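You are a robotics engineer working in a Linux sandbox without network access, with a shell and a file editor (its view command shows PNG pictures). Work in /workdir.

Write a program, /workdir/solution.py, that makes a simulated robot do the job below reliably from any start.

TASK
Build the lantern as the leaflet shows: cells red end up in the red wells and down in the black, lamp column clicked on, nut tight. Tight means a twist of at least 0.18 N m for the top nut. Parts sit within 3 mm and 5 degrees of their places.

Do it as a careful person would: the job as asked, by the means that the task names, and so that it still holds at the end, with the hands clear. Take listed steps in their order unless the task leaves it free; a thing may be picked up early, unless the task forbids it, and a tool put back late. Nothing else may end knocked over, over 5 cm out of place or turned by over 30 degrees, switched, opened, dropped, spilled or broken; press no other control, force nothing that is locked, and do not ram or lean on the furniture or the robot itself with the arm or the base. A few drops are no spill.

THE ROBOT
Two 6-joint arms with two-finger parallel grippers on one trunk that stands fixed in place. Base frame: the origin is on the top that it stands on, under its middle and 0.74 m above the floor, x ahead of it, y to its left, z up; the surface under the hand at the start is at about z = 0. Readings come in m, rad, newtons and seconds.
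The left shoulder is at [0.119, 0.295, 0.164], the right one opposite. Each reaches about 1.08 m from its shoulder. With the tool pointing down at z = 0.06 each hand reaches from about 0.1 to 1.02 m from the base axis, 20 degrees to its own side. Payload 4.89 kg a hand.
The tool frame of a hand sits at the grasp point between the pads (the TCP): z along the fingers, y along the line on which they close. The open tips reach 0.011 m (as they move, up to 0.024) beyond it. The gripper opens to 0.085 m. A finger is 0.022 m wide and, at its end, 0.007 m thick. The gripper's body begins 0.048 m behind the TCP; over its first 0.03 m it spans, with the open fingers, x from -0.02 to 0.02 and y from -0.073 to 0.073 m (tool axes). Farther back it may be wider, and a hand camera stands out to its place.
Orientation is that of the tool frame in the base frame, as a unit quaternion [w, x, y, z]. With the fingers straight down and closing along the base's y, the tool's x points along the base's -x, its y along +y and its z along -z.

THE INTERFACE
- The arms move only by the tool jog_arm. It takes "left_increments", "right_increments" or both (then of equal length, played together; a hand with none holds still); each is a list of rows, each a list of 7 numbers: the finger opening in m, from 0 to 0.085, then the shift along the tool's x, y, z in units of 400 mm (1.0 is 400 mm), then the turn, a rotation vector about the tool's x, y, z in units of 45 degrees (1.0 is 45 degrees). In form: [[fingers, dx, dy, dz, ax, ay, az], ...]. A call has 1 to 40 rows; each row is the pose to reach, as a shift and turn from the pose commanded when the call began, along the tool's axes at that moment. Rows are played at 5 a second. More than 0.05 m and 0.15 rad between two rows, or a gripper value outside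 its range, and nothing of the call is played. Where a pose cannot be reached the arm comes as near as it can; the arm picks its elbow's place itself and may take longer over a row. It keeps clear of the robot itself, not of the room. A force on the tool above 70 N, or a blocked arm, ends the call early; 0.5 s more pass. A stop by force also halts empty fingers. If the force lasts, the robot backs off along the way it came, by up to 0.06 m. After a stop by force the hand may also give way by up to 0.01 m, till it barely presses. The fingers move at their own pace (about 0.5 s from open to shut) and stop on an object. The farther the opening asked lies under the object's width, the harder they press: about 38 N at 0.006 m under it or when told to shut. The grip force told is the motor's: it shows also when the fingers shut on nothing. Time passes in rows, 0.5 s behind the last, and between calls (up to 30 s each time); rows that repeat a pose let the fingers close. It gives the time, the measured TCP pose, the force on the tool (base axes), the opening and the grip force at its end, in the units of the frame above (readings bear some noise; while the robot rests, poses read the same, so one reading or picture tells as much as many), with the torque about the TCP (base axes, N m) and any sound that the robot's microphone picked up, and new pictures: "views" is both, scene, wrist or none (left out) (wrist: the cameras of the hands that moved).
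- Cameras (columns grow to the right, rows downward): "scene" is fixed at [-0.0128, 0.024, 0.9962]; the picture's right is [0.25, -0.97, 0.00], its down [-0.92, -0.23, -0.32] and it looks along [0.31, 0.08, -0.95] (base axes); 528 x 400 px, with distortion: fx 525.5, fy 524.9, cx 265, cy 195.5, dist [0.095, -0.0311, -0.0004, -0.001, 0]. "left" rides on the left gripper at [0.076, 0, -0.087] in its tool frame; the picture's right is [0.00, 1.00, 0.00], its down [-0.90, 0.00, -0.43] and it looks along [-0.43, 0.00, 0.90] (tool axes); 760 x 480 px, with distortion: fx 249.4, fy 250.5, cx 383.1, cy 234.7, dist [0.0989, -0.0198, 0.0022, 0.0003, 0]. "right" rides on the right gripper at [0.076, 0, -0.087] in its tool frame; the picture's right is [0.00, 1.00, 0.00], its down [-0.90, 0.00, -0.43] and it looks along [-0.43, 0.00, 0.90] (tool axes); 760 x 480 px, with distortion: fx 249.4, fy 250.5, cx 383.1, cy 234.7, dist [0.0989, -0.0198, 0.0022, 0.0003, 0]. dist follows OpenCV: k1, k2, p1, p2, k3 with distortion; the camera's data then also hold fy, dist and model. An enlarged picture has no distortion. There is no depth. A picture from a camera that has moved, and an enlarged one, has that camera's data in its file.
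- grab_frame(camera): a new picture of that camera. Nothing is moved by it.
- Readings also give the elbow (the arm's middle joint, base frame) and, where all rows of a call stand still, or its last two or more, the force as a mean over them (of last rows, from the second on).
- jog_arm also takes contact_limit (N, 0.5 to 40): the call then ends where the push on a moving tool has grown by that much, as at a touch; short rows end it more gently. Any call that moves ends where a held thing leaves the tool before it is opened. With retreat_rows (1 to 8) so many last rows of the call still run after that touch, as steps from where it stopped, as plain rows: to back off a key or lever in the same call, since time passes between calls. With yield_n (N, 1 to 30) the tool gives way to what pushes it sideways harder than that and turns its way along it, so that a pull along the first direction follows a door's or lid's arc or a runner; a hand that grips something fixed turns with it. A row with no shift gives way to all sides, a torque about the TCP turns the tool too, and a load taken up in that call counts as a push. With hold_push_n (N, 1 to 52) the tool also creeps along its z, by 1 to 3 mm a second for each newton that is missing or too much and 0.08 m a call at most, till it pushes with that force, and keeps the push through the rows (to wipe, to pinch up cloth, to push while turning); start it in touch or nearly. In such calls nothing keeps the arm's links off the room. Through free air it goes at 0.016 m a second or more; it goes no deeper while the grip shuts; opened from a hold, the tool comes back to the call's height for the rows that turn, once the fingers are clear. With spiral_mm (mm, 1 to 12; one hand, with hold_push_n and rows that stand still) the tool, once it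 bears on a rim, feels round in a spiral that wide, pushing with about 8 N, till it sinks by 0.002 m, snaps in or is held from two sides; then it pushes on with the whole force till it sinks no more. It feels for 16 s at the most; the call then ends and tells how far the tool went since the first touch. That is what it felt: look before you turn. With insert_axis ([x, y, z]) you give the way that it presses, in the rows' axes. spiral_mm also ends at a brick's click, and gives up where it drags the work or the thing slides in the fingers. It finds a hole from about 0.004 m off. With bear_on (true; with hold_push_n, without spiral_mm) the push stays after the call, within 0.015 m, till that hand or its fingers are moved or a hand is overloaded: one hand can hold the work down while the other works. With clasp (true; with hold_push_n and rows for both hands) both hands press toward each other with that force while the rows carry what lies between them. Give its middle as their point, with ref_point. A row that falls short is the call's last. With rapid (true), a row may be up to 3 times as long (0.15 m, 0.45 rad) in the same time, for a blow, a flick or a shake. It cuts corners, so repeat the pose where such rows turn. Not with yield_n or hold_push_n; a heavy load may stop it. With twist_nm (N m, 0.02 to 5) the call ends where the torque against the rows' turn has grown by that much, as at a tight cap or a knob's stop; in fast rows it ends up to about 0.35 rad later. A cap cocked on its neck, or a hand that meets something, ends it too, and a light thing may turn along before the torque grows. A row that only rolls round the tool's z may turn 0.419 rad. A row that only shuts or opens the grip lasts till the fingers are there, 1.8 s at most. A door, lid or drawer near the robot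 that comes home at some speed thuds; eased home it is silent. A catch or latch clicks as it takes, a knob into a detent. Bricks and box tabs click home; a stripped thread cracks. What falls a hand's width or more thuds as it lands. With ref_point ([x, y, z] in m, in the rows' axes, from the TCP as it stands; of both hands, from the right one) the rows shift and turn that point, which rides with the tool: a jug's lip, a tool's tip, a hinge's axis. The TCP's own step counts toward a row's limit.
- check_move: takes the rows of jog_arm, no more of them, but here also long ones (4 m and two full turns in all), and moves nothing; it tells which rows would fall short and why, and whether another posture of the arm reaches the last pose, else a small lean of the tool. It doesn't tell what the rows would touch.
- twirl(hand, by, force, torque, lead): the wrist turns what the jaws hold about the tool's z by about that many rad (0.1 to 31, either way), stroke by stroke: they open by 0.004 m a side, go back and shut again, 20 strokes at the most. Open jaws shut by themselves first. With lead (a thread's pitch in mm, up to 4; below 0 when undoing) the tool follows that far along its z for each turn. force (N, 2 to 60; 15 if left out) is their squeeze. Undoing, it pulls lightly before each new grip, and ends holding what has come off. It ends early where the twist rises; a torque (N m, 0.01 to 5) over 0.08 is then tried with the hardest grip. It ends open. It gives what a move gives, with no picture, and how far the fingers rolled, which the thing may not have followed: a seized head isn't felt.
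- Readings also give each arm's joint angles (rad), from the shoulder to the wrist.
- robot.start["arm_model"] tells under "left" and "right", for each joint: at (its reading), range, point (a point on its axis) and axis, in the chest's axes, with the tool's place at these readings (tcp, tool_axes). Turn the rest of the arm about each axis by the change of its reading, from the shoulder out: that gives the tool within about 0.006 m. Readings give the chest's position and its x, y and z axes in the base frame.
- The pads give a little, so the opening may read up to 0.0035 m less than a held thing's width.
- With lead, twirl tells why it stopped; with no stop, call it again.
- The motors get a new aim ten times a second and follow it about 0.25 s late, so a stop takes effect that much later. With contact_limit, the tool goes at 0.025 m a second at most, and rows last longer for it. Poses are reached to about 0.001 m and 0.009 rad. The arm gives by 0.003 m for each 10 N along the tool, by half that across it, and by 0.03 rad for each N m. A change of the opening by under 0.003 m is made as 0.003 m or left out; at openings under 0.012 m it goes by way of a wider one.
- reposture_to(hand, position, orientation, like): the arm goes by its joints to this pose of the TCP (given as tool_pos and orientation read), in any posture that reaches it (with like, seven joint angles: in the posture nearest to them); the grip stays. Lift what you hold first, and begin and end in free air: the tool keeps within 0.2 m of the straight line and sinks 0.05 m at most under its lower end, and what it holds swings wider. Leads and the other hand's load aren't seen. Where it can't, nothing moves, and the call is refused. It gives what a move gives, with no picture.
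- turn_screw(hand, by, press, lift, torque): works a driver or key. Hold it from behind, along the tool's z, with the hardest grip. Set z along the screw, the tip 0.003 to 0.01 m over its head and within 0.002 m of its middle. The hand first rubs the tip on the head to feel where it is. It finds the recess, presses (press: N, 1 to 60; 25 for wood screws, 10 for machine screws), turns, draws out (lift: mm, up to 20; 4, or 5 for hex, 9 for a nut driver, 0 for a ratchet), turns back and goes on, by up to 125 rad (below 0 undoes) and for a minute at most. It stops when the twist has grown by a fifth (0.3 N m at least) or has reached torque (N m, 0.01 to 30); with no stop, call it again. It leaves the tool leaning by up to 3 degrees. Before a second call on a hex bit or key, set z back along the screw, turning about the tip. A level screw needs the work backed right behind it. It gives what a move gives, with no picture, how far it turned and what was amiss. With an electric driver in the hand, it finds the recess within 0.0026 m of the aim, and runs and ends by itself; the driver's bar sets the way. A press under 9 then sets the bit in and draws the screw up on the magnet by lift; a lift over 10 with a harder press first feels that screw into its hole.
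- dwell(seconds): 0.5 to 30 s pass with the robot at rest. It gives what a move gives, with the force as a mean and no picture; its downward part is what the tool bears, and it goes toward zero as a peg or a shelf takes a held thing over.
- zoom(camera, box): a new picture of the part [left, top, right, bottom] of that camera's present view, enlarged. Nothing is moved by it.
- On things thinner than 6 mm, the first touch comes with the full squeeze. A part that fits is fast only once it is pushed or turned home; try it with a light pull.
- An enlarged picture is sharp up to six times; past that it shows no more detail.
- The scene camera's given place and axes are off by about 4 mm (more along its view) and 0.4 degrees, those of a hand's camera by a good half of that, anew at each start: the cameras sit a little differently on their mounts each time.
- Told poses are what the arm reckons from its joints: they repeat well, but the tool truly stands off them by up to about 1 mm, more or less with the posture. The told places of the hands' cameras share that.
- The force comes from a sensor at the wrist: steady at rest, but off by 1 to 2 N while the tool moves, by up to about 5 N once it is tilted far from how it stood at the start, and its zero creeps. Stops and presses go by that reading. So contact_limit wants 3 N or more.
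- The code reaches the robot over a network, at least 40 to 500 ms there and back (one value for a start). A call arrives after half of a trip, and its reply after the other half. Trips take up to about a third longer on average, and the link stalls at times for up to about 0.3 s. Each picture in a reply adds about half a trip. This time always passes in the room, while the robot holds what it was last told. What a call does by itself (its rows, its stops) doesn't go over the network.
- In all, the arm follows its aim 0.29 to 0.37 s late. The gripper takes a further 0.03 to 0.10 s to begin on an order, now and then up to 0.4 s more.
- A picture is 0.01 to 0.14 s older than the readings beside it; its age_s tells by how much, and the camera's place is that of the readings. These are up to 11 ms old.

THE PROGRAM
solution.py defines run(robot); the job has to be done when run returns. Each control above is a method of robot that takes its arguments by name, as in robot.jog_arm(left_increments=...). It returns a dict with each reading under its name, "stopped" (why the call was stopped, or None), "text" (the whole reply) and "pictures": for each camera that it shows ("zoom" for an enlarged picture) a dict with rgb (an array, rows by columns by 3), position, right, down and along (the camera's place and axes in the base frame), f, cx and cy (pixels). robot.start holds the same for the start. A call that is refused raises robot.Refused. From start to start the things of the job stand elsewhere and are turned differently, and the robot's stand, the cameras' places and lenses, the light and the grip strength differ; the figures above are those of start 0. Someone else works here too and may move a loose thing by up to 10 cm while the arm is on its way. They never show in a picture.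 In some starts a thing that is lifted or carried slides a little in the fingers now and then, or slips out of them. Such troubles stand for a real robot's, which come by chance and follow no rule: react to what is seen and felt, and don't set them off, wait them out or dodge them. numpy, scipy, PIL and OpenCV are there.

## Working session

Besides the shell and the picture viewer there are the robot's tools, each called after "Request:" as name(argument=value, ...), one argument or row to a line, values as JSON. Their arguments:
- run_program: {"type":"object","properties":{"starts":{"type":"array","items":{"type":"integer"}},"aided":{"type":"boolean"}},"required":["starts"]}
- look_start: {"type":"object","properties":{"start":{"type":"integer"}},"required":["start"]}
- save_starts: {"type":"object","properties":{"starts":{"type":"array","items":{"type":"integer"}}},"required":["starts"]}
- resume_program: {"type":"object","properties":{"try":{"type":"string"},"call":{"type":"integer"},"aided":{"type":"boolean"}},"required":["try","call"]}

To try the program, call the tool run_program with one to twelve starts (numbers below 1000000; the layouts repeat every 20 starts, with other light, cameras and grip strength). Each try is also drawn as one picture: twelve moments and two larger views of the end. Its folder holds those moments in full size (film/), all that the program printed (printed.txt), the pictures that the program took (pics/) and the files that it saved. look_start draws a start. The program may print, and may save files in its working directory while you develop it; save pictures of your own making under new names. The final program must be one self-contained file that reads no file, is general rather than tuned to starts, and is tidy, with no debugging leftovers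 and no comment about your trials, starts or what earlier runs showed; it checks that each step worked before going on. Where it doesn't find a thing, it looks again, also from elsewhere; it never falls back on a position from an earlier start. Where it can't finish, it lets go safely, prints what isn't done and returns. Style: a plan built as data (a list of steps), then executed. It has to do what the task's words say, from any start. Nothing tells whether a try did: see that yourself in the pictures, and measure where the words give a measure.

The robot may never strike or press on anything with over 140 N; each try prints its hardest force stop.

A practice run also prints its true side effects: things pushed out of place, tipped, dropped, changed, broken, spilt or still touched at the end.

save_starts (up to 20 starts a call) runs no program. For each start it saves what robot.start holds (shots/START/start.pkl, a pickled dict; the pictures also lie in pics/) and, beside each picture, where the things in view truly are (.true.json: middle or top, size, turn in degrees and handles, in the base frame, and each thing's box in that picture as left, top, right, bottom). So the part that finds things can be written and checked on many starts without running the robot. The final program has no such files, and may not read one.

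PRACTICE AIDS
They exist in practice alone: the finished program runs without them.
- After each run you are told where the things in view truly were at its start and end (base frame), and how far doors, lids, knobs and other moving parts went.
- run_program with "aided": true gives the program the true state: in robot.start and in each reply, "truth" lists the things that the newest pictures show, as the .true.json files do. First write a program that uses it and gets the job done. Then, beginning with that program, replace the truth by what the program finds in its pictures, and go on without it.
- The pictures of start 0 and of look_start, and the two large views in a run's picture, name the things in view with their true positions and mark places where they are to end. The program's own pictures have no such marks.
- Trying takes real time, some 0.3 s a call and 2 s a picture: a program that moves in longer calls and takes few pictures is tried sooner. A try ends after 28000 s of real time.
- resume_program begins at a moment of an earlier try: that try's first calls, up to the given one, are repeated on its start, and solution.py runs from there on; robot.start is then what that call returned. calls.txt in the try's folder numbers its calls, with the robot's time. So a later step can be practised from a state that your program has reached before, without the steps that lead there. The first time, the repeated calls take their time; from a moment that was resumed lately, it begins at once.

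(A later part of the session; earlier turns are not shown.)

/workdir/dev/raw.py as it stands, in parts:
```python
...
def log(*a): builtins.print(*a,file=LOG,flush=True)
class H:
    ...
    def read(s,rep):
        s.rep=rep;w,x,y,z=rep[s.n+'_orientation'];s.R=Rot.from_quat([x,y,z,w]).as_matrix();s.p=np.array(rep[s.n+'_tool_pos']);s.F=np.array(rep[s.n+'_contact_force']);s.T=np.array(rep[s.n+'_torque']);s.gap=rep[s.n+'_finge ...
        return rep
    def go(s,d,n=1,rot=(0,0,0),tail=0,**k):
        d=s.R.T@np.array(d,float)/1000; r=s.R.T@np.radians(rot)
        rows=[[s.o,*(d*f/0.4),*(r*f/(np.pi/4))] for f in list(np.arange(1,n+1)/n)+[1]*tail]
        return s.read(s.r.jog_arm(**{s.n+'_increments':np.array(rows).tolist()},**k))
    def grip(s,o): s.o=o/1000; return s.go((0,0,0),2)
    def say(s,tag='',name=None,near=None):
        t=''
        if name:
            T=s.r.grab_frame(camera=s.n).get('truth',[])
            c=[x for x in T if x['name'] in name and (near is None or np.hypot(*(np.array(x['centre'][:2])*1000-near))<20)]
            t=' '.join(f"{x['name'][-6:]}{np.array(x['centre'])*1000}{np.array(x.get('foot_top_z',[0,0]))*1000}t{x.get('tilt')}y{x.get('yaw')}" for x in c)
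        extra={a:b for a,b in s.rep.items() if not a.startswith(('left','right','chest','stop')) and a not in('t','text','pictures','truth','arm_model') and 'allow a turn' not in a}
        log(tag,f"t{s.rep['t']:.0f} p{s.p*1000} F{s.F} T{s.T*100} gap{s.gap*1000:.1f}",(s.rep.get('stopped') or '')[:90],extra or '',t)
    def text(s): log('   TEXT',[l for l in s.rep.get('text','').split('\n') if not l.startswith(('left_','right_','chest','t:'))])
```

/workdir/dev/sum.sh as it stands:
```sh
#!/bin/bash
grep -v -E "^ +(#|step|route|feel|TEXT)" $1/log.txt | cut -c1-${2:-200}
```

```bash
cd /workdir && dev/sum.sh runs/017_start0 220
```

```text
STATE 0 raise the hands
route left 1 legs cpu0.0
route right 1 legs cpu0.0
STATE 4 find the leaflet
find_leaflet [488. 116.   0.] tilt[0. 0.] cpu2.5
STATE 6 find the parts
survey base [253.  64.  -0.] | cover [ 231. -100.    6.] | hood [ 355. -138.    6.] | globe [ 238. -215.    6.] | cell [265. 269.   6.] | cell [205. 269.   6.] | cell [265. 329.   6.] | cell [205. 329.   6.] | nut [325. 
   TRUTH n base[258.  71.][  0. 181.]t0y-7.0
STATE 15 calibrate the left camera
calibrate left [0.88 1.65 2.43] level -0.12 [258.56  70.36   0.  ] tilt[0. 0.] cpu0.9
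route left 1 legs cpu0.0
   TRUTH n base[258.  71.][  0. 181.]t0y-7.0
STATE 28 calibrate the right camera
calibrate right [-0.31  1.21 -1.19] level -0.79 [258.95  71.77   0.  ] tilt[0. 0.] cpu0.9
route right 1 legs cpu0.0
   TRUTH n base[258.  71.][  0. 181.]t0y-7.0
STATE 41 cell into the first red well, red end up
fetch cell 0
  pick right cell -166.077
    check_place right cell 0.015 pic#45 share 0.94 [209.61 336.42   5.56] tilt[-0.  0.] cpu0.1
    check_place right cell 0.004 pic#48 share 0.84 [209.44 336.55   5.92] tilt[-0.  0.] cpu0.1
set_in right 0 -166.077
  check_base right pic#52 share 0.84 [259.14  71.87   0.  ] tilt[0. 0.] yaw 38.1 cpu0.2
  check_load right pic#53 share 0.85 off[-0.11 -1.12 -0.04] rot[-0.12  0.    0.09] cpu0.3
  check_base right pic#56 share 0.84 [258.51  72.4    0.  ] tilt[0. 0.] yaw 38.2 cpu0.2
  check_load right pic#57 share 0.79 off[-0.13 -1.11 -0.01] rot[ 0.01 -0.02  0.09] cpu0.3
  check_load right pic#60 share 0.76 off[ 0.17 -1.24  0.13] rot[ 0.11 -0.14  0.09] cpu0.3
  sink right 0.033 20 71.2 [280.53  90.5   12.07] tilt[ 0.17 -0.27] cpu0.0
let_go right
  sink right 0.012 45 88.1 None cpu0.0
press_home right cell foot 11.4 cpu0.0
   TRUTH n base[259.  71.][  0. 181.]t0y-7.0 | n cell[281.  89.][12. 62.]t0y179.0
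STATE 88 cell into the second red well, red end up
fetch cell 180
  pick right cell 38.161
    check_place right cell 0.015 pic#91 share 0.97 [210.68 274.84   6.27] tilt[ 0. -0.] cpu0.1
    check_place right cell 0.004 pic#94 share 0.92 [210.68 274.49   6.22] tilt[ 0.   -0.01] cpu0.1
set_in right 180 38.161
  check_base right pic#98 share 0.88 [258.83  71.62   0.  ] tilt[0. 0.] yaw 38.0 cpu0.2
  check_load right pic#99 share 0.92 off[-0.16 -0.95  0.15] rot[ 0.92 -0.13  0.26] cpu0.3
  check_base right pic#102 share 0.80 [259.5   70.97   0.  ] tilt[0. 0.] yaw 38.1 cpu0.2
  check_load right pic#103 share 0.79 off[-0.02 -1.22  0.28] rot[ 1.02 -0.    0.26] cpu0.3
  check_load right pic#106 share 0.75 off[ 0.02 -1.27  0.24] rot[ 1.01 -0.03  0.26] cpu0.3
  sink right 0.034 20 71.6 [236.87  53.1   12.66] tilt[-0.12 -0.64] cpu0.0
let_go right
  sink right 0.013 45 88.3 None cpu0.0
press_home right cell foot 11.6 cpu0.0
   TRUTH n base[259.  71.][  0. 181.]t0y-7.0 | n cell[281.  89.][12. 62.]t0y179.0 | n cell[235.  52.][12. 63.]t2y-173.0
STATE 133 cell into the first black well, red end down
fetch cell 90
  pick left cell -90.0
    check_place left cell 0.015 pic#137 share 0.92 [270.62 275.64   5.5 ] tilt[0. 0.] cpu0.1
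    check_place left cell 0.004 pic#140 share 0.86 [270.58 275.99   5.86] tilt[0. 0.] cpu0.1
  turn_over left right
    meeting left right [321.8  326.84 139.01][-0.11 -0.92 -0.38] [329.27 259.2  133.69][-0.12  0.94 -0.31] cpu0.5
    check_load left pic#146 share 0.78 off[ 0.78 -1.41  1.02] rot[0.81 0.11 0.21] cpu0.3
set_in right 90 -51.914
  check_base right pic#154 share 0.90 [258.65  71.73   0.  ] tilt[0. 0.] yaw 37.7 cpu0.2
  check_load right pic#155 share 0.84 off[ 0.1  -1.   -0.57] rot[0.04 2.02 0.34] cpu0.2
  check_base right pic#158 share 0.85 [258.06  70.91   0.  ] tilt[0. 0.] yaw 37.6 cpu0.2
  check_load right pic#159 share 0.84 off[-0.19 -1.07 -0.66] rot[0.13 2.12 0.34] cpu0.2
  check_load right pic#162 share 0.85 off[-0.21 -1.33 -0.73] rot[0.27 2.   0.34] cpu0.2
  sink right 0.033 20 71.7 [240.32  93.2   12.01] tilt[-0.57 -0.12] cpu0.0
let_go right
  sink right 0.012 45 87.9 None cpu0.0
press_home right cell foot 11.3 cpu0.0
   TRUTH n base[259.  71.][  0. 181.]t0y-7.0 | n cell[281.  89.][12. 62.]t0y179.0 | n cell[235.  53.][12. 63.]t2y-173.0 | n cell[241.  94.][12. 62.]t180y-171.0
STATE 192 cell into the second black well, red end down
fetch cell 270
  pick left cell -90.0
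    check_place left cell 0.015 pic#196 share 0.91 [270.14 335.95   5.4 ] tilt[-0.  0.] cpu0.1
    check_place left cell 0.004 pic#199 share 0.84 [270.   336.05   5.72] tilt[0. 0.] cpu0.1
  turn_over left right
    meeting left right [320.93 333.47 138.92][-0.12 -0.91 -0.39] [328.68 265.64 133.69][-0.12  0.94 -0.31] cpu0.5
    check_load left pic#205 share 0.78 off[ 0.13 -1.6   0.78] rot[1.13 0.3  0.23] cpu0.3
set_in right 270 127.598
  check_base right pic#214 share 0.88 [259.43  72.28   0.  ] tilt[0. 0.] yaw 37.7 cpu0.2
  check_load right pic#215 share 0.88 off[-0.84 -1.32 -1.1 ] rot[-0.06  0.96 -0.17] cpu0.3
  check_base right pic#218 share 0.85 [259.49  72.51   0.  ] tilt[0. 0.] yaw 37.7 cpu0.2
  check_load right pic#219 share 0.80 off[-1.1  -1.23 -1.7 ] rot[ 0.1   1.11 -0.17] cpu0.3
  check_load right pic#222 share 0.75 off[-0.63 -0.98 -1.34] rot[ 0.07  1.27 -0.17] cpu0.3
  sink right 0.033 20 89.6 [277.83  50.67  29.19] tilt[-0.33 -0.44] cpu0.0
let_go right
  sink right 0.029 45 89.2 None cpu0.0
press_home right cell foot 12.6 cpu0.0
   TRUTH n base[259.  71.][  0. 181.]t0y-7.0 | n cell[282.  89.][12. 62.]t0y179.0 | n cell[236.  53.][12. 63.]t2y-173.0 | n cell[277.  48.][12. 63.]t177y37.0 | n cell[241.  94.][12. 62.]t180y-171.0
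STATE 248 cover over the cells
fetch cover
  pick left cover
    check_place left cover 0.015 pic#252 share 0.83 [236.26 -91.24   5.96] tilt[-0.    0.01] cpu0.1
    check_place left cover 0.004 pic#255 share 0.56 [235.91 -90.76   6.36] tilt[-0.01  0.01] cpu0.1
set_in left
  check_base left pic#260 share 0.82 [259.47  70.75   0.  ] tilt[0. 0.] yaw 38.0 cpu0.2
  check_load left pic#261 share 0.68 off[ 0.03 -1.12  0.37] rot[0.23 0.19 0.35] cpu0.3
  check_load left pic#264 share 0.69 off[ 0.11 -1.44  0.56] rot[0.26 0.22 0.35] cpu0.3
  sink left 0.126 20 95.0 [259.03  71.95  33.95] tilt[-0.03 -0.01] cpu0.0
let_go left
  sink left 0.012 25 111.8 None cpu0.0
press_home left cover foot 33.5 cpu0.0
   TRUTH n base[260.  71.][  0. 181.]t0y-7.0 | n cell[282.  89.][12. 62.]t0y179.0 | n cell[236.  53.][12. 63.]t2y-173.0 | n cell[278.  48.][12. 63.]t177y37.0 | n cell[242.  93.][12. 62.]t180y-171.0 |  cover[260.  71.][34
STATE 292 lamp column clicked on
fetch lamp column
  pick left lamp column
    check_place left lamp column 0.015 pic#296 share 0.85 [330.81 334.93   6.39] tilt[0. 0.] cpu0.1
    check_place left lamp column 0.004 pic#299 share 0.84 [330.61 335.44   6.33] tilt[0.01 0.01] cpu0.1
set_in left
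  check_base left pic#304 share 0.85 [260.18  71.53   0.  ] tilt[0. 0.] yaw 40.2 cpu0.1
  check_load left pic#305 share 0.83 off[ 0.87 -1.54  0.18] rot[0.21 0.33 4.62] cpu0.3
  check_load left pic#308 share 0.84 off[ 0.98 -1.63  0.28] rot[0.3  0.29 4.62] cpu0.3
  sink left 0.104 20 132.7 [260.35  72.    87.48] tilt[-0.19  0.29] cpu0.0
let_go left
  sink left 0.013 50 152.0 None cpu0.0
press_home left lamp column foot 85.3 cpu0.0
   TRUTH n base[260.  71.][  0. 181.]t0y-7.0 | n cell[283.  88.][12. 62.]t0y179.0 | n cell[237.  53.][12. 63.]t1y-173.0 | n cell[278.  48.][12. 63.]t177y36.0 | n cell[242.  93.][12. 62.]t180y-171.0 |  cover[260.  71.][34
STATE 330 reflector on the column
fetch reflector
  pick right reflector
    check_place right reflector 0.015 pic#336 share 0.98 [239.99 221.19   6.31] tilt[-0.  0.] cpu0.1
    check_place right reflector 0.004 pic#339 share 0.97 [240.03 221.47   6.33] tilt[-0.  0.] cpu0.1
set_in right
  check_base right pic#343 share 0.84 [260.59  73.01   0.  ] tilt[0. 0.] yaw 40.2 cpu0.1
  check_load right pic#344 share 0.94 off[ 0.81 -1.02  0.37] rot[-0.01 -0.12  0.  ] cpu0.2
  check_load right pic#347 share 0.95 off[ 0.42 -1.2   0.34] rot[ 0.1  -0.02  0.  ] cpu0.2
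  sink right 0.065 8 157.9 [259.97  72.34 126.74] tilt[ 0.02 -0.02] cpu0.0
let_go right
  sink right 0.013 8 166.1 None cpu0.0
press_home right reflector foot 126.1 cpu0.0
   TRUTH n base[260.  71.][  0. 181.]t0y-7.0 | n cell[283.  89.][12. 62.]t0y179.0 | n cell[237.  53.][12. 63.]t1y-173.0 | n cell[278.  48.][12. 63.]t177y36.0 | n cell[242.  93.][12. 62.]t180y-171.0 |  cover[260.  72.][34
STATE 366 globe on the cover
fetch globe
  pick left globe
    check_place left globe 0.015 pic#372 share 0.68 [ 234.26 -213.97    5.22] tilt[0.   0.01] cpu0.2
    check_place left globe 0.004 pic#375 share 0.54 [ 234.08 -213.58    5.66] tilt[0.   0.01] cpu0.1
set_in left
  check_base left pic#381 share 0.68 [260.23  71.61   0.  ] tilt[0. 0.] yaw 40.2 cpu0.1
  check_load left pic#382 share 0.68 off[-0.13 -1.57  1.44] rot[ 0.43 -0.26  0.23] cpu0.4
  check_load left pic#385 share 0.71 off[ 0.05 -1.42  1.3 ] rot[ 0.5  -0.19  0.23] cpu0.4
  sink left 0.083 8 143.3 [260.63  71.37  68.42] tilt[-0.04  0.27] cpu0.0
let_go left
  sink left 0.012 8 163.8 None cpu0.0
press_home left globe foot 67.8 cpu0.0
   TRUTH n base[260.  71.][  0. 181.]t0y-7.0 | n cell[283.  88.][12. 62.]t0y179.0 | n cell[237.  53.][12. 63.]t1y-173.0 | n cell[278.  48.][12. 63.]t177y37.0 | n cell[242.  93.][12. 62.]t180y-171.0 |  cover[260.  71.][34
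STATE 404 hood on the globe
fetch hood
  pick left hood
    check_place left hood 0.015 pic#407 share 0.93 [ 360.3  -129.05    6.29] tilt[-0.  0.] cpu0.1
    check_place left hood 0.004 pic#410 share 0.86 [ 360.35 -128.64    6.68] tilt[-0.    0.01] cpu0.1
set_in left
  check_base left pic#414 share 0.61 [260.19  70.19   0.  ] tilt[0. 0.] yaw 40.2 cpu0.1
  check_load left pic#415 share 0.67 off[ 0.03 -1.55  0.69] rot[0.75 0.9  0.34] cpu0.3
  check_load left pic#418 share 0.67 off[ 0.23 -1.72  0.39] rot[0.93 0.94 0.34] cpu0.3
  sink left 0.047 8 179.3 [259.99  72.06 137.13] tilt[-0.26 -0.21] cpu0.0
let_go left
  sink left 0.012 8 192.1 None cpu0.0
press_home left hood foot 136.6 cpu0.0
   TRUTH n base[260.  71.][  0. 181.]t0y-7.0 | n cell[283.  88.][12. 62.]t0y179.0 | n cell[237.  52.][12. 63.]t1y-173.0 | n cell[278.  47.][12. 63.]t177y36.0 | n cell[242.  93.][12. 62.]t180y-171.0 |  cover[261.  70.][34
STATE 439 nut on the rod
fetch nut
  pick right nut
    check_place right nut 0.015 pic#445 share 0.66 [329.67 236.6    5.21] tilt[-0.  0.] cpu0.1
    check_place right nut 0.004 pic#448 share 0.58 [329.62 236.2    5.86] tilt[-0.  0.] cpu0.1
set_in right
  check_base right pic#454 share 0.52 [260.02  71.59   0.  ] tilt[0. 0.] yaw 40.2 cpu0.1
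  check_load right pic#455 share 0.56 off[ 0.23 -1.03 -0.52] rot[ 0.38  0.73 -0.11] cpu0.3
  check_load right pic#458 share 0.57 off[ 0.4  -0.74 -0.51] rot[ 0.37  0.91 -0.11] cpu0.3
  sink right 0.022 8 203.6 [259.36  71.63 173.46] tilt[-0.11  0.26] cpu0.0
   TRUTH n base[260.  70.][  0. 181.]t0y-7.0 | n cell[283.  88.][12. 62.]t0y179.0 | n cell[237.  52.][12. 63.]t1y-173.0 | n cell[278.  47.][12. 63.]t177y37.0 | n cell[242.  93.][12. 62.]t180y-171.0 |  cover[260.  70.][34
STATE 465 end
```

```bash
cd /workdir && L=runs/017_start0/log.txt; awk '/pic#106/,/STATE 133/' $L | grep -E "^ +#" | cut -c1-150; echo; awk '/pic#222/,/STATE 248/' $L | grep -E "^ +#" | cut -c1-150; echo;  awk '/pic#308/,/STATE 330/' $L | grep -E "^ +#" | cut -c1-220; echo; awk '/pic#458/,/STATE 465/' $L | grep -E "^ +#" | cut -c1-220; grep TRUTH $L | tail -1
```

```text
      #107 t165 jog_arm r x1  p[229.7  49.6  97.8] F[0.7 1.6 0.6] T[-22.  16.  -2.] gap25.5/37.2  
      #108 t166 jog_arm r x9 {'contact_limit': 4.0} p[229.9  49.5  90.4] F[ 1.   1.8 -1.5] T[-18.   7.  -1.] gap25.5/36.8 stopped in row 4 (right hand
      #109 t167 jog_arm r x1  p[229.9  49.5  90.2] F[-0.4 -0.4  6.9] T[-25.  11.  -1.] gap25.5/37.2  
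      #110 t168 jog_arm r x1  p[229.8  49.4  87.5] F[ 0.8 -0.8 10.2] T[-27.  15.  -1.] gap25.5/36.9  
      #111 t169 jog_arm r x1  p[229.4  49.3  85.3] F[ 2.3 -0.7 11.9] T[-18.   4.  -1.] gap25.5/37.1  
      #112 t170 jog_arm r x1  p[229.8  49.   83. ] F[ 0.   1.2 11.7] T[-12.  14.   1.] gap25.5/37.1  
      #113 t171 jog_arm r x1  p[229.5  49.3  80.7] F[ 2.3  0.7 11.8] T[-24.  12.   1.] gap25.5/37.1  
      #114 t172 jog_arm r x1  p[229.9  48.8  78.3] F[-0.4  2.  11.4] T[-15.   9.   0.] gap25.5/37.0  
      #115 t173 jog_arm r x1  p[229.8  49.3  76.3] F[ 0.   0.3 11.7] T[-21.  16.   0.] gap25.5/37.2  
      #116 t174 jog_arm r x1  p[229.8  48.8  73.5] F[ 0.9  1.8 11.8] T[-15.   9.   1.] gap25.5/37.2  
      #117 t175 jog_arm r x1  p[229.8  49.2  71. ] F[ 0.2 -0.2 11.5] T[-18.  14.   1.] gap25.5/36.8  
      #118 t176 jog_arm r x1  p[229.8  49.1  70.8] F[ 1.3  1.5 18.9] T[-16.  13.   2.] gap25.5/37.3  
      #119 t177 jog_arm r x1  p[229.8  49.   70.8] F[ 0.9  0.4 21.3] T[-8. 12.  5.] gap25.5/37.8  
      #120 t178 jog_arm r x1  p[229.8  49.   70.8] F[4.8 4.6 6.5] T[-1.  4.  0.] gap25.5/37.6  
      #121 t180 jog_arm r x2  p[229.8  49.   70.7] F[1.  1.5 1. ] T[-20.  16.   0.] gap33.4/0.0  
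      #122 t181 jog_arm r x2  p[229.2  47.9  93.5] F[1.2 0.9 1. ] T[-13.  19.   2.] gap33.4/0.1  
      #123 t182 jog_arm r x2  p[229.2  47.9  93.5] F[0.9 1.2 0.8] T[-15.  13.  -1.] gap0.0/31.2  
      #124 t183 jog_arm r x1  p[235.6  52.6  93.6] F[0.8 0.9 0.9] T[-15.  11.   1.] gap0.0/30.2  
      #125 t184 jog_arm r x4 {'contact_limit': 4.0} p[236.4  52.8  87.9] F[1.2 2.1 2.4] T[-24.  17.  -2.] gap0.0/30.6 stopped in row 4 (right hand): t
      #126 t186 jog_arm r x1  p[236.3  52.8  87.8] F[ 0.3 -0.8 13.9] T[-28.  27.   1.] gap0.0/27.1  
      #127 t186 jog_arm r x1  p[236.2  52.8  87.7] F[-1.  -2.9 25.7] T[-36.  24.  -1.] gap0.0/27.8  
      #128 t187 jog_arm r x1  p[236.   52.7  87.6] F[ 1.5 -3.5 35.5] T[-37.  20.   2.] gap0.0/27.7  
      #129 t188 jog_arm r x1  p[235.9  52.4  87.5] F[ 0.3 -1.8 42.3] T[-32.  20.   1.] gap0.0/27.9  
      #130 t189 jog_arm r x1  p[235.9  52.4  87.5] F[ 0.2 -1.8 47.2] T[-36.  21.  -1.] gap0.0/28.1  
      #131 t190 jog_arm r x1  p[235.1  51.5  88.1] F[ 5.5  5.8 16.3] T[-7.  8.  1.] gap0.0/27.8  
      #132 t193 jog_arm r x8  p[234.1  51.  223.4] F[1.3 1.7 0.6] T[-22.  19.  -3.] gap0.0/30.9  

      #223 t339 jog_arm r x1  p[280.4  43.6  98. ] F[ 0.5  0.4 -1.3] T[ 1. 10.  6.] gap25.8/36.6  
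      #224 t340 jog_arm r x1  p[281.6  42.7  98.7] F[ 0.4  0.8 -1.9] T[-3.  8.  4.] gap25.8/37.3  
      #225 t341 jog_arm r x1  p[280.7  42.6  98.5] F[ 0.3  1.1 -1.9] T[-6.  8.  5.] gap25.8/36.9  
      #226 t342 jog_arm r x1  p[281.2  43.2  98.9] F[ 0.6  0.6 -1.6] T[-2. 12.  6.] gap25.8/37.0  
      #227 t343 jog_arm r x9 {'contact_limit': 4.0} p[281.2  43.5  91.8] F[ 1.7  1.  -2.1] T[ 4. 16.  9.] gap25.8/36.8 stopped in row 4 (right hand): 
      #228 t344 jog_arm r x1  p[281.3  43.7  91. ] F[-0.9  0.   7.6] T[ 0. 32.  9.] gap25.8/37.0  
      #229 t345 jog_arm r x1  p[281.1  44.1  89.2] F[-2.1 -0.6 10. ] T[-7. 29. 10.] gap25.8/36.4  
      #230 t346 jog_arm r x1  p[281.1  43.8  89.1] F[-1.3  1.2 14.2] T[ 4. 29. 10.] gap25.8/37.7  
      #231 t347 jog_arm r x1  p[281.3  44.1  88.8] F[-1.1 -0.9 19. ] T[-2. 30. 12.] gap25.8/37.0  
      #232 t348 jog_arm r x1  p[281.2  43.8  88.8] F[0.8 6.4 3.2] T[16. 18. 10.] gap25.8/36.9  
      #233 t350 jog_arm r x2  p[281.2  43.8  88.8] F[ 0.5  0.9 -1.1] T[-3.  9.  7.] gap32.7/0.1  
      #234 t351 jog_arm r x2  p[280.8  42.4 110.6] F[ 0.6  0.6 -1.6] T[ 2. 15.  2.] gap32.7/0.0  
      #235 t353 jog_arm r x2  p[280.9  42.4 110.6] F[ 0.6  0.7 -1.7] T[ 2. 15.  2.] gap0.0/30.8  
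      #236 t354 jog_arm r x1  p[278.2  49.4 109.7] F[ 0.8  0.2 -1.1] T[ 6. 12.  6.] gap0.0/30.9  
      #237 t355 jog_arm r x8 {'contact_limit': 4.0} p[278.3  49.6 105. ] F[1.1 1.  0.4] T[ 7. 13.  5.] gap0.0/30.6 stopped in row 4 (right hand): touc
      #238 t356 jog_arm r x1  p[278.3  49.5 104.8] F[-1.7 -0.9 12.7] T[-1. 22.  6.] gap0.0/28.1  
      #239 t357 jog_arm r x1  p[279.5  50.1 102.5] F[ 0.1  0.3 19. ] T[-6. 24. 10.] gap0.0/27.5  
      #240 t358 jog_arm r x1  p[279.7  50.3  98.2] F[ 0.4  0.5 21. ] T[-9. 16.  7.] gap0.0/30.5  
      #241 t359 jog_arm r x1  p[279.1  50.3  93.8] F[-0.3  0.4 21.2] T[-7. 17.  7.] gap0.0/27.6  
      #242 t360 jog_arm r x1  p[279.8  50.   88.7] F[-0.2 -1.3 22.8] T[-10.  20.   8.] gap0.0/30.8  
      #243 t361 jog_arm r x1  p[279.8  50.   88.5] F[-1.9 -1.8 32.4] T[-14.  28.   9.] gap0.0/28.4  
      #244 t362 jog_arm r x1  p[279.9  50.   88.4] F[-3.7 -3.3 41.1] T[-15.  33.   8.] gap0.0/28.1  
      #245 t363 jog_arm r x1  p[279.9  49.8  88.4] F[-2.5  0.  45.6] T[-11.  33.   8.] gap0.0/28.0  
      #246 t364 jog_arm r x1  p[278.9  48.6  88.3] F[-0.4  6.  11.9] T[16. 23.  7.] gap0.0/30.3  
      #247 t366 jog_arm r x8  p[278.2  47.9 225.1] F[ 1.   0.1 -1.3] T[ 9. 17.  4.] gap0.0/30.5  

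      #309 t466 jog_arm l x1  p[270.4  72.1 229. ] F[ 0.9 -1.5  0.6] T[22.  6. -6.] gap21.7/37.1  
      #310 t467 jog_arm l x1  p[270.1  72.2 229.1] F[ 0.8 -1.4  0.3] T[20.  6. -5.] gap21.7/36.8  
      #311 t468 jog_arm l x1  p[270.5  71.2 230. ] F[ 0.5 -1.6  0. ] T[23.  5. -7.] gap21.7/37.2  
      #312 t469 jog_arm l x1  p[270.3  71.4 229.1] F[ 0.6 -0.7 -0.2] T[11.  8.  1.] gap21.7/36.9  
      #313 t470 jog_arm l x26 {'contact_limit': 4.0} p[270.2  71.6 223.4] F[-0.1 -0.4 -0.3] T[16.  8. -4.] gap21.7/37.2 stopped in row 4 (left hand): touch 
      #314 t471 jog_arm l x1  p[270.2  72.  219.3] F[-0.7 -0.7  0.5] T[19. -4. -4.] gap21.7/36.9  
      #315 t477 jog_arm l x24 {'contact_limit': 4.0} p[270.2  72.1 133.1] F[-1.4  0.4  1.4] T[18.  3. -6.] gap21.7/37.2 stopped in row 24 (left hand): touch 
      #316 t478 jog_arm l x1  p[270.2  72.1 132.9] F[-3.5  1.  13.9] T[17. 15. -6.] gap21.7/36.8  
      #317 t479 jog_arm l x1  p[270.4  72.  132.6] F[-4.2  1.3 20.1] T[22. 32. -4.] gap21.7/36.8  
      #318 t480 jog_arm l x1  p[270.5  72.4 132.8] F[-0.6 -0.8  4.5] T[17. 14. -4.] gap21.3/37.0  
      #319 t481 jog_arm l x2  p[270.5  72.2 132.9] F[ 0.7 -1.3  0.6] T[19.  5. -4.] gap29.3/0.1  
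      #320 t483 jog_arm l x2  p[270.2  72.3 160.9] F[ 0.5 -1.6 -0.1] T[22.  6. -7.] gap29.3/0.1  
      #321 t484 jog_arm l x2  p[270.2  72.3 160.9] F[ 0.3 -1.4  0.2] T[21.  2. -6.] gap8.7/0.0  
      #322 t485 jog_arm l x1  p[263.9  73.  158.9] F[ 0.8 -1.6  1.2] T[23.  0. -7.] gap8.7/0.1  
      #323 t486 jog_arm l x4 {'contact_limit': 4.0} p[263.7  72.8 153.4] F[ 1.2 -2.   2. ] T[ 28.  14. -10.] gap8.7/0.0 stopped in row 4 (left hand): touch 
      #324 t488 jog_arm l x1  p[263.8  72.8 153.1] F[-1.7 -0.2 16.1] T[28. 27. -9.] gap8.7/0.0  
      #325 t488 jog_arm l x1  p[263.9  72.6 152.1] F[-2.2  1.3 29.3] T[ 32.  26. -12.] gap8.7/0.8  {'heard': 'snap'}
      #326 t490 jog_arm l x1  p[264.   72.7 152. ] F[-4.9 -0.1 45. ] T[ 30.  38. -13.] gap9.1/0.8  
      #327 t490 jog_arm l x1  p[264.   72.7 151.9] F[-3.8  1.3 51.4] T[ 29.  36. -11.] gap9.1/1.7  
      #328 t491 jog_arm l x1  p[264.1  72.9 152.2] F[-3.2 -4.5 12.2] T[17. 24. -9.] gap8.7/0.4  
      #329 t493 jog_arm l x4  p[264.   73.9 227.5] F[ 1.3 -1.3  0.6] T[19. 13. -7.] gap8.7/0.1  

      #459 t675 jog_arm r x1  p[260.8  71.  212.9] F[ 0.6 -0.7 -0.2] T[12.  6. -1.] gap30.0/37.4  
      #460 t677 jog_arm r x6 {'contact_limit': 4.0} p[260.1  70.9 202.8] F[-1.  -0.7  0. ] T[11.  7. -2.] gap30.0/37.2 stopped in row 5 (right hand): touch 
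      #461 t678 jog_arm r x1  p[260.1  70.9 202.8] F[-0.9 -1.6  4.7] T[10.  7. -2.] gap30.0/36.9  
      #462 t679 jog_arm r x1  p[260.   70.9 202.8] F[ 1.3 -1.3  6.7] T[ 7.  6. -1.] gap30.0/37.8  
      #463 t680 jog_arm r x1  p[260.1  70.9 202.8] F[-1.  -2.1  8.9] T[ 6. 10. -1.] gap30.0/37.5  
      #464 t681 jog_arm r x1  p[260.   70.9 202.8] F[ 1.8 -0.9  4.2] T[9. 7. 0.] gap30.0/37.2  
   TRUTH n base[260.  70.][  0. 181.]t0y-7.0 | n cell[283.  88.][12. 62.]t0y179.0 | n cell[237.  52.][12. 63.]t1y-173.0 | n cell[278.  47.][12. 63.]t177y37.0 | n cell[242.  93.][12. 62.]t180y-171.0 |  cover[260.  70.][34. 86.]t0y180.0 | r cone[260.  69.][126. 142.]t0y172.0 |  globe[260.  69.][ 68. 143.]t0y-180.0 | n hood[260.  70.][137. 168.]t0y158.0 | column[260.  70.][ 86. 126.]t0y-129.0 | op nut[260.  70.][174. 189.]t0y180.0
```

```bash
cd /workdir
cat > dev/x1.py <<'EOF'
def run(robot):
    h=H(robot,'right',0.022); N=('top nut','lantern base','lantern hood')
    h.say('start',N); log(h.rep['right_joint angles']); h.text()
    for i in range(8):
        h.read(robot.twirl(hand='right',by=6.28,lead=1.5,torque=0.08)); h.say(i,N); h.text(); log(h.rep['right_joint angles'])
        if h.p[2]<0.194: break
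EOF
cat dev/raw.py dev/x1.py > solution.py
```

```text
(no output)
```

Request:
resume_program(
  try="017_start0",
  call=465,
  aided=true,
)

```text
start 0: the program ran to its end; ended at 902 s after 17 calls; force stops 0; side effects: none; picture: runs/018_start0/film.png
truly, at the start (base frame, m): lantern base middle [0.258, 0.071, 0.091], turned -7.0 degrees; lantern cell middle [0.21, 0.335, 0.031], turned 180.0 degrees; lantern cell middle [0.21, 0.275, 0.031], turned 180.0 degrees; lantern cell middle [0.27, 0.335, 0.031], turned 180.0 degrees; lantern cell middle [0.27, 0.275, 0.031], turned 180.0 degrees; cell cover middle [0.237, -0.092, 0.032], turned 180.0 degrees; reflector cone middle [0.24, 0.22, 0.014], turned 180.0 degrees; lantern globe middle [0.235, -0.215, 0.044], turned 180.0 degrees; lantern hood middle [0.361, -0.13, 0.022], turned 180.0 degrees; lamp column middle [0.33, 0.335, 0.026], turned 180.0 degrees; top nut middle [0.33, 0.235, 0.014], turned 180.0 degrees; blue shorts middle [0.371, 0.591, 0.034], its own corners (two of the hem, then the upper outer ends) [[0.382, 0.637, 0.001], [0.252, 0.628, 0.001], [0.253, 0.523, 0.005], [0.401, 0.498, 0.002]], the middle of its top edge [0.295, 0.571, 0.001], 18% lying open; lantern leaflet middle [0.579, 0.132, 0.133], turned -82.0 degrees; cell tray middle [0.27, 0.28, 0.007], turned -90.0 degrees; globe tray middle [0.295, -0.15, 0.007], turned -90.0 degrees
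truly, at the end (base frame, m): lantern base middle [0.258, 0.072, 0.091], turned -12.0 degrees; lantern cell middle [0.274, 0.048, 0.038], turned 32.0 degrees; lantern cell middle [0.242, 0.096, 0.037], turned -175.0 degrees; cell cover middle [0.258, 0.071, 0.06], turned 175.0 degrees; reflector cone middle [0.258, 0.072, 0.134], turned 168.0 degrees; lantern hood middle [0.258, 0.073, 0.152], turned 152.0 degrees; lamp column middle [0.258, 0.071, 0.106], turned -133.0 degrees; top nut middle [0.258, 0.072, 0.175], turned 178.0 degrees; cell tray middle [0.27, 0.28, 0.007], turned -90.0 degrees; globe tray middle [0.295, -0.15, 0.007], turned -90.0 degrees; lantern leaflet middle [0.579, 0.132, 0.133], turned -82.0 degrees
```

```bash
cd /workdir && cat runs/018_start0/log.txt | cut -c1-700
```

```text
start t681 p[260.   70.9 203. ] F[ 1.6 -1.2  4.3] T[13.  5.  0.] gap30.0  {'taken': ''} n base[260.  70.  91.][  0. 181.]t0y-7.0 n hood[260.  70. 153.][137. 168.]t0y158.0 op nut[260.  70. 181.][174. 189.]t0y180.0
[0.923, 0.113, 0.0, 1.824, 1.93, 1.559, -2.22]
   TEXT ['taken']
0 t702 p[260.3  71.1 201.3] F[ 0.9 -0.5 -0.9] T[ 8. 12. -1.] gap44.8  {'fingers rolled': 6.283, 'strokes': 3} n base[260.  70.  91.][  0. 181.]t0y-7.0 n hood[260.  70. 153.][137. 168.]t0y158.0 op nut[260.  70. 180.][173. 188.]t0y-179.0
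   TEXT ['fingers rolled: 6.283', 'strokes: 3']
[0.916, 0.112, 0.0, 1.829, 1.934, 1.545, 0.908]
1 t735 p[260.5  71.4 200.9] F[ 0.6 -0.4 -0.4] T[ 8.  7. -1.] gap44.8  {'fingers rolled': 6.283, 'strokes': 4} n base[260.  71.  91.][  0. 181.]t0y-8.0 n hood[260.  70. 153.][137. 168.]t0y158.0 op nut[260.  71. 179.][172. 187.]t0y-179.0
   TEXT ['fingers rolled: 6.283', 'strokes: 4']
[0.92, 0.12, 0.0, 1.82, 1.923, 1.552, 0.906]
2 t766 p[259.7  71.7 200.6] F[ 0.3 -0.2 -0.8] T[6. 5. 0.] gap44.8  {'fingers rolled': 6.283, 'strokes': 4} n base[259.  71.  91.][  0. 181.]t0y-8.0 n hood[259.  70. 153.][137. 168.]t0y157.0 op nut[259.  71. 178.][171. 186.]t0y-179.0
   TEXT ['fingers rolled: 6.283', 'strokes: 4']
[0.916, 0.115, 0.0, 1.827, 1.93, 1.541, 0.899]
3 t799 p[259.5  71.8 199.7] F[ 0.6 -0.8 -0.8] T[15.  9. -1.] gap44.8  {'fingers rolled': 6.283, 'strokes': 4} n base[259.  71.  91.][  0. 181.]t0y-9.0 n hood[259.  71. 153.][137. 168.]t0y156.0 op nut[259.  71. 177.][170. 185.]t0y-179.0
   TEXT ['fingers rolled: 6.283', 'strokes: 4']
[0.913, 0.112, 0.0, 1.838, 1.948, 1.532, 0.895]
4 t833 p[258.6  72.6 198.7] F[ 1.  -0.7 -0.5] T[13. 12. -1.] gap44.8  {'fingers rolled': 6.283, 'strokes': 4} n base[258.  72.  91.][  0. 181.]t0y-10.0 n hood[258.  72. 153.][137. 168.]t0y155.0 op nut[258.  72. 176.][169. 184.]t0y-178.0
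   TEXT ['fingers rolled: 6.283', 'strokes: 4']
[0.915, 0.113, 0.0, 1.838, 1.948, 1.532, 0.885]
5 t877 p[258.6  72.4 197.5] F[ 0.4 -0.5 -0.8] T[10.  5. -1.] gap44.5 the twist at the wrist rose to the torque asked for {'fingers rolled': 5.952, 'strokes': 5} n base[258.  72.  91.][  0. 181.]t0y-11.0 n hood[258.  73. 152.][137. 168.]t0y152.0 op nut[258.  72. 175.][168. 183.]t0y-173.0
   TEXT ['fingers rolled: 5.952', 'strokes: 5', 'stopped: the twist at the wrist rose to the torque asked for']
[0.911, 0.11, 0.0, 1.845, 1.958, 1.527, 0.066]
6 t890 p[258.6  72.3 197.7] F[ 0.9 -0.8 -0.5] T[13. 13. -1.] gap44.5 the twist at the wrist rose to the torque asked for {'fingers rolled': 0.0, 'strokes': 2} n base[258.  72.  91.][  0. 181.]t0y-11.0 n hood[258.  73. 152.][137. 168.]t0y152.0 op nut[258.  72. 175.][168. 183.]t0y180.0
   TEXT ['fingers rolled: 0.0', 'strokes: 2', 'stopped: the twist at the wrist rose to the torque asked for']
[0.911, 0.11, 0.0, 1.845, 1.958, 1.525, 0.183]
7 t902 p[258.5  72.2 197.9] F[ 0.7 -0.4 -0.8] T[ 8.  9. -3.] gap44.5 the twist at the wrist rose to the torque asked for {'fingers rolled': 0.0, 'strokes': 2} n base[258.  72.  91.][  0. 181.]t0y-12.0 n hood[258.  73. 152.][137. 168.]t0y152.0 op nut[258.  72. 175.][168. 183.]t0y178.0
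   TEXT ['fingers rolled: 0.0', 'strokes: 2', 'stopped: the twist at the wrist rose to the torque asked for']
[0.911, 0.11, 0.0, 1.845, 1.957, 1.527, 0.199]
```

```bash
cd /workdir
cat > dev/x1.py <<'EOF'
def run(robot):
    h=H(robot,'right',0.0448); N=('top nut','lantern base','lantern hood')
    h.go((0,0,0),12,rot=(0,0,90)); h.say('wound back',N)
    h.grip(22); h.say('grip',N)
    for i in range(8):
        h.go((0,0,0),1,rot=(0,0,-5),tail=2); h.say(i,N)
    h.go((0,0,-6),3,tail=2); h.say('push',N)
    for i in range(14):
        h.go((0,0,0),1,rot=(0,0,-5),tail=2); h.say(i,N)
    log({k:v for k,v in h.rep.items() if k.startswith('right')})
    h.grip(45); h.say('open',N)
EOF
cat dev/raw.py dev/x1.py > solution.py; sed -n 476,479p runs/018_start0/calls.txt
```

```text
476 833.2 s grab_frame
477 877.1 s twirl
478 877.2 s grab_frame
479 889.6 s twirl
```

Request:
resume_program(
  try="018_start0",
  call=478,
  aided=true,
)

```text
start 0: the program ran to its end; ended at 921 s after 52 calls; force stops 0; side effects: none; picture: runs/019_start0/film.png
truly, at the start (base frame, m): lantern base middle [0.258, 0.071, 0.091], turned -7.0 degrees; lantern cell middle [0.21, 0.335, 0.031], turned 180.0 degrees; lantern cell middle [0.21, 0.275, 0.031], turned 180.0 degrees; lantern cell middle [0.27, 0.335, 0.031], turned 180.0 degrees; lantern cell middle [0.27, 0.275, 0.031], turned 180.0 degrees; cell cover middle [0.237, -0.092, 0.032], turned 180.0 degrees; reflector cone middle [0.24, 0.22, 0.014], turned 180.0 degrees; lantern globe middle [0.235, -0.215, 0.044], turned 180.0 degrees; lantern hood middle [0.361, -0.13, 0.022], turned 180.0 degrees; lamp column middle [0.33, 0.335, 0.026], turned 180.0 degrees; top nut middle [0.33, 0.235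, 0.014], turned 180.0 degrees; blue shorts middle [0.371, 0.591, 0.034], its own corners (two of the hem, then the upper outer ends) [[0.382, 0.637, 0.001], [0.252, 0.628, 0.001], [0.253, 0.523, 0.005], [0.401, 0.498, 0.002]], the middle of its top edge [0.295, 0.571, 0.001], 18% lying open; lantern leaflet middle [0.579, 0.132, 0.133], turned -82.0 degrees; cell tray middle [0.27, 0.28, 0.007], turned -90.0 degrees; globe tray middle [0.295, -0.15, 0.007], turned -90.0 degrees
truly, at the end (base frame, m): lantern base middle [0.26, 0.073, 0.091], turned -35.0 degrees; cell cover middle [0.26, 0.072, 0.06], turned 152.0 degrees; lantern hood middle [0.26, 0.073, 0.152], turned 129.0 degrees; top nut middle [0.26, 0.073, 0.175], turned 108.0 degrees; cell tray middle [0.27, 0.28, 0.007], turned -90.0 degrees; globe tray middle [0.295, -0.15, 0.007], turned -90.0 degrees; lantern leaflet middle [0.579, 0.132, 0.133], turned -82.0 degrees
```

```bash
cd /workdir && cat runs/019_start0/log.txt | cut -c1-700 | sed 's/\[  0. 181.\]//; s/\[137. 168.\]//'
```

```text
wound back t880 p[259.   72.4 197.7] F[ 0.5 -0.7 -0.3] T[12.  5. -3.] gap44.5   n base[258.  72.  91.]t0y-11.0 n hood[258.  73. 152.]t0y152.0 op nut[258.  72. 175.][168. 183.]t0y-173.0
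grip t883 p[258.7  72.5 197.8] F[ 2.9 -0.6  0.7] T[14. 10.  1.] gap29.6   n base[258.  72.  91.]t0y-11.0 n hood[258.  72. 153.]t0y152.0 op nut[257.  72. 176.][168. 183.]t0y-173.0
0 t884 p[258.4  72.1 197.7] F[-0.4 -0.6 -0.9] T[24.  7.  7.] gap29.6   n base[257.  72.  91.]t0y-14.0 n hood[257.  72. 152.]t0y150.0 op nut[257.  72. 175.][168. 183.]t0y-178.0
1 t886 p[258.4  72.  197.7] F[ 0.6 -1.  -0.7] T[10.  4.  9.] gap29.6   n base[257.  72.  91.]t0y-14.0 n hood[257.  72. 152.]t0y150.0 op nut[257.  72. 175.][168. 183.]t0y177.0
2 t888 p[258.4  71.9 197.7] F[ 0.5 -1.2 -0.2] T[21. -1. 11.] gap29.6   n base[257.  72.  91.]t0y-14.0 n hood[257.  72. 152.]t0y150.0 op nut[257.  72. 175.][168. 183.]t0y172.0
3 t889 p[258.4  71.8 197.5] F[ 0.4 -0.6 -0.4] T[ 3. 25. 17.] gap29.6   n base[257.  72.  91.]t0y-14.0 n hood[257.  72. 152.]t0y150.0 op nut[257.  72. 175.][168. 183.]t0y167.0
4 t890 p[258.1  72.5 197.6] F[ 0.4  1.1 -0.7] T[17. -5. 14.] gap29.6   n base[257.  73.  91.]t0y-15.0 n hood[257.  73. 152.]t0y148.0 op nut[257.  73. 175.][168. 183.]t0y162.0
5 t892 p[258.   72.4 197.6] F[ 0.5 -1.2  0. ] T[19. 11. 25.] gap29.6   n base[257.  73.  91.]t0y-15.0 n hood[257.  73. 152.]t0y148.0 op nut[257.  73. 175.][168. 183.]t0y158.0
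6 t894 p[258.5  72.5 197.6] F[ 1.2 -1.8 -0.9] T[ 11. -10.  13.] gap29.6   n base[257.  73.  91.]t0y-19.0 n hood[258.  73. 152.]t0y144.0 op nut[257.  73. 175.][168. 183.]t0y152.0
7 t895 p[258.3  72.6 197.6] F[ 0.9 -1.4 -0.6] T[20.  6. 24.] gap29.6   n base[257.  73.  91.]t0y-20.0 n hood[257.  73. 152.]t0y143.0 op nut[257.  73. 175.][168. 183.]t0y147.0
push t897 p[258.3  72.7 197.5] F[-1.4 -3.9 13.5] T[13. 10. 10.] gap29.6   n base[257.  73.  91.]t0y-20.0 n hood[258.  73. 152.]t0y143.0 op nut[257.  73. 175.][168. 183.]t0y147.0
0 t898 p[258.3  72.7 197.5] F[-0.4 -3.6 13. ] T[12. 23. 24.] gap29.6   n base[257.  73.  91.]t0y-21.0 n hood[258.  73. 152.]t0y143.0 op nut[257.  73. 175.][168. 183.]t0y143.0
1 t900 p[258.   72.9 197.5] F[-2.3 -4.6 13.9] T[ 5. 12. 31.] gap29.6   n base[257.  73.  91.]t0y-21.0 n hood[257.  74. 152.]t0y143.0 op nut[257.  73. 175.][168. 183.]t0y138.0
2 t902 p[258.   73.  197.4] F[-2.6 -1.3 13.1] T[ 6.  1. 33.] gap29.6   n base[257.  74.  91.]t0y-21.0 n hood[257.  74. 152.]t0y142.0 op nut[257.  74. 175.][168. 183.]t0y133.0
3 t903 p[258.   73.3 197.1] F[-2.6 -1.1 13. ] T[18.  7. 36.] gap29.6   n base[257.  74.  91.]t0y-22.0 n hood[257.  74. 152.]t0y142.0 op nut[257.  74. 175.][168. 183.]t0y128.0
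4 t904 p[258.7  73.7 196.9] F[-1.2  1.5  9.4] T[  1. -10.  40.] gap29.6   n base[258.  74.  91.]t0y-23.0 n hood[258.  75. 152.]t0y141.0 op nut[258.  74. 175.][168. 183.]t0y124.0
5 t906 p[259.   74.  196.7] F[ 1.   1.  10.5] T[  6. -17.  38.] gap29.6   n base[259.  74.  91.]t0y-24.0 n hood[259.  75. 152.]t0y139.0 op nut[259.  74. 175.][168. 183.]t0y121.0
6 t908 p[258.9  73.6 196.3] F[1.7 1.2 8. ] T[ 8. -9. 41.] gap30.0   n base[259.  74.  91.]t0y-24.0 n hood[259.  75. 152.]t0y139.0 op nut[259.  74. 175.][168. 183.]t0y120.0
7 t909 p[258.8  73.7 195.9] F[0.9 1.4 9. ] T[21.  0. 29.] gap30.0   n base[259.  74.  91.]t0y-24.0 n hood[259.  75. 152.]t0y139.0 op nut[259.  74. 175.][168. 183.]t0y120.0
8 t911 p[258.9  73.9 195.7] F[1.8 1.5 7.2] T[14. -5. 24.] gap30.0   n base[259.  74.  91.]t0y-25.0 n hood[259.  75. 152.]t0y139.0 op nut[259.  74. 175.][168. 183.]t0y120.0
9 t912 p[259.   74.  195.4] F[1.5 2.4 6.9] T[18.  1. -1.] gap29.6   n base[259.  74.  91.]t0y-25.0 n hood[259.  75. 152.]t0y139.0 op nut[259.  74. 175.][168. 183.]t0y120.0
10 t914 p[258.6  73.6 195.3] F[-2.   0.8  8. ] T[-3. -4. 24.] gap29.3   n base[259.  74.  91.]t0y-25.0 n hood[259.  75. 152.]t0y139.0 op nut[259.  74. 175.][168. 183.]t0y119.0
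11 t916 p[259.1  73.5 195. ] F[0.5 0.5 6.2] T[ 8. -4. 45.] gap29.6   n base[260.  74.  91.]t0y-27.0 n hood[260.  75. 152.]t0y137.0 op nut[260.  74. 175.][168. 183.]t0y117.0
12 t917 p[259.1  72.5 195. ] F[ 2.3 -1.3  4.6] T[ 8. -8. 36.] gap29.6   n base[260.  73.  91.]t0y-31.0 n hood[260.  73. 152.]t0y132.0 op nut[260.  73. 175.][168. 183.]t0y112.0
13 t919 p[259.3  72.5 194.9] F[ 1.8 -1.1  5. ] T[-3. -1. 40.] gap29.6   n base[260.  73.  91.]t0y-35.0 n hood[260.  73. 152.]t0y129.0 op nut[260.  73. 175.][168. 183.]t0y108.0
{'right_tool_pos': [0.2593, 0.0725, 0.1949], 'right_orientation': [-0.002, -0.25, 0.968, 0.016], 'right_contact_force': [1.8, -1.1, 5.0], 'right_mean force': [1.91, -1.35, 5.24], 'right_torque': [-0.03, -0.01, 0.4], 'right_finger_gap': 0.0296, 'right_grasp_force': 36.7, 'right_joint angles': [0.918, 0.11, 0.0, 1.857, 1.983, 1.545, 0.412], 'right_elbow': [0.0829, -0.3791, 0.5863], "right joints allow a turn about the tool's z of": [2.618, -3.491]}
open t920 p[259.3  72.5 194.9] F[ 0.7 -0.7 -0.6] T[13.  9.  1.] gap45.2   n base[260.  73.  91.]t0y-35.0 n hood[260.  73. 152.]t0y129.0 op nut[260.  73. 175.][168. 183.]t0y108.0
```

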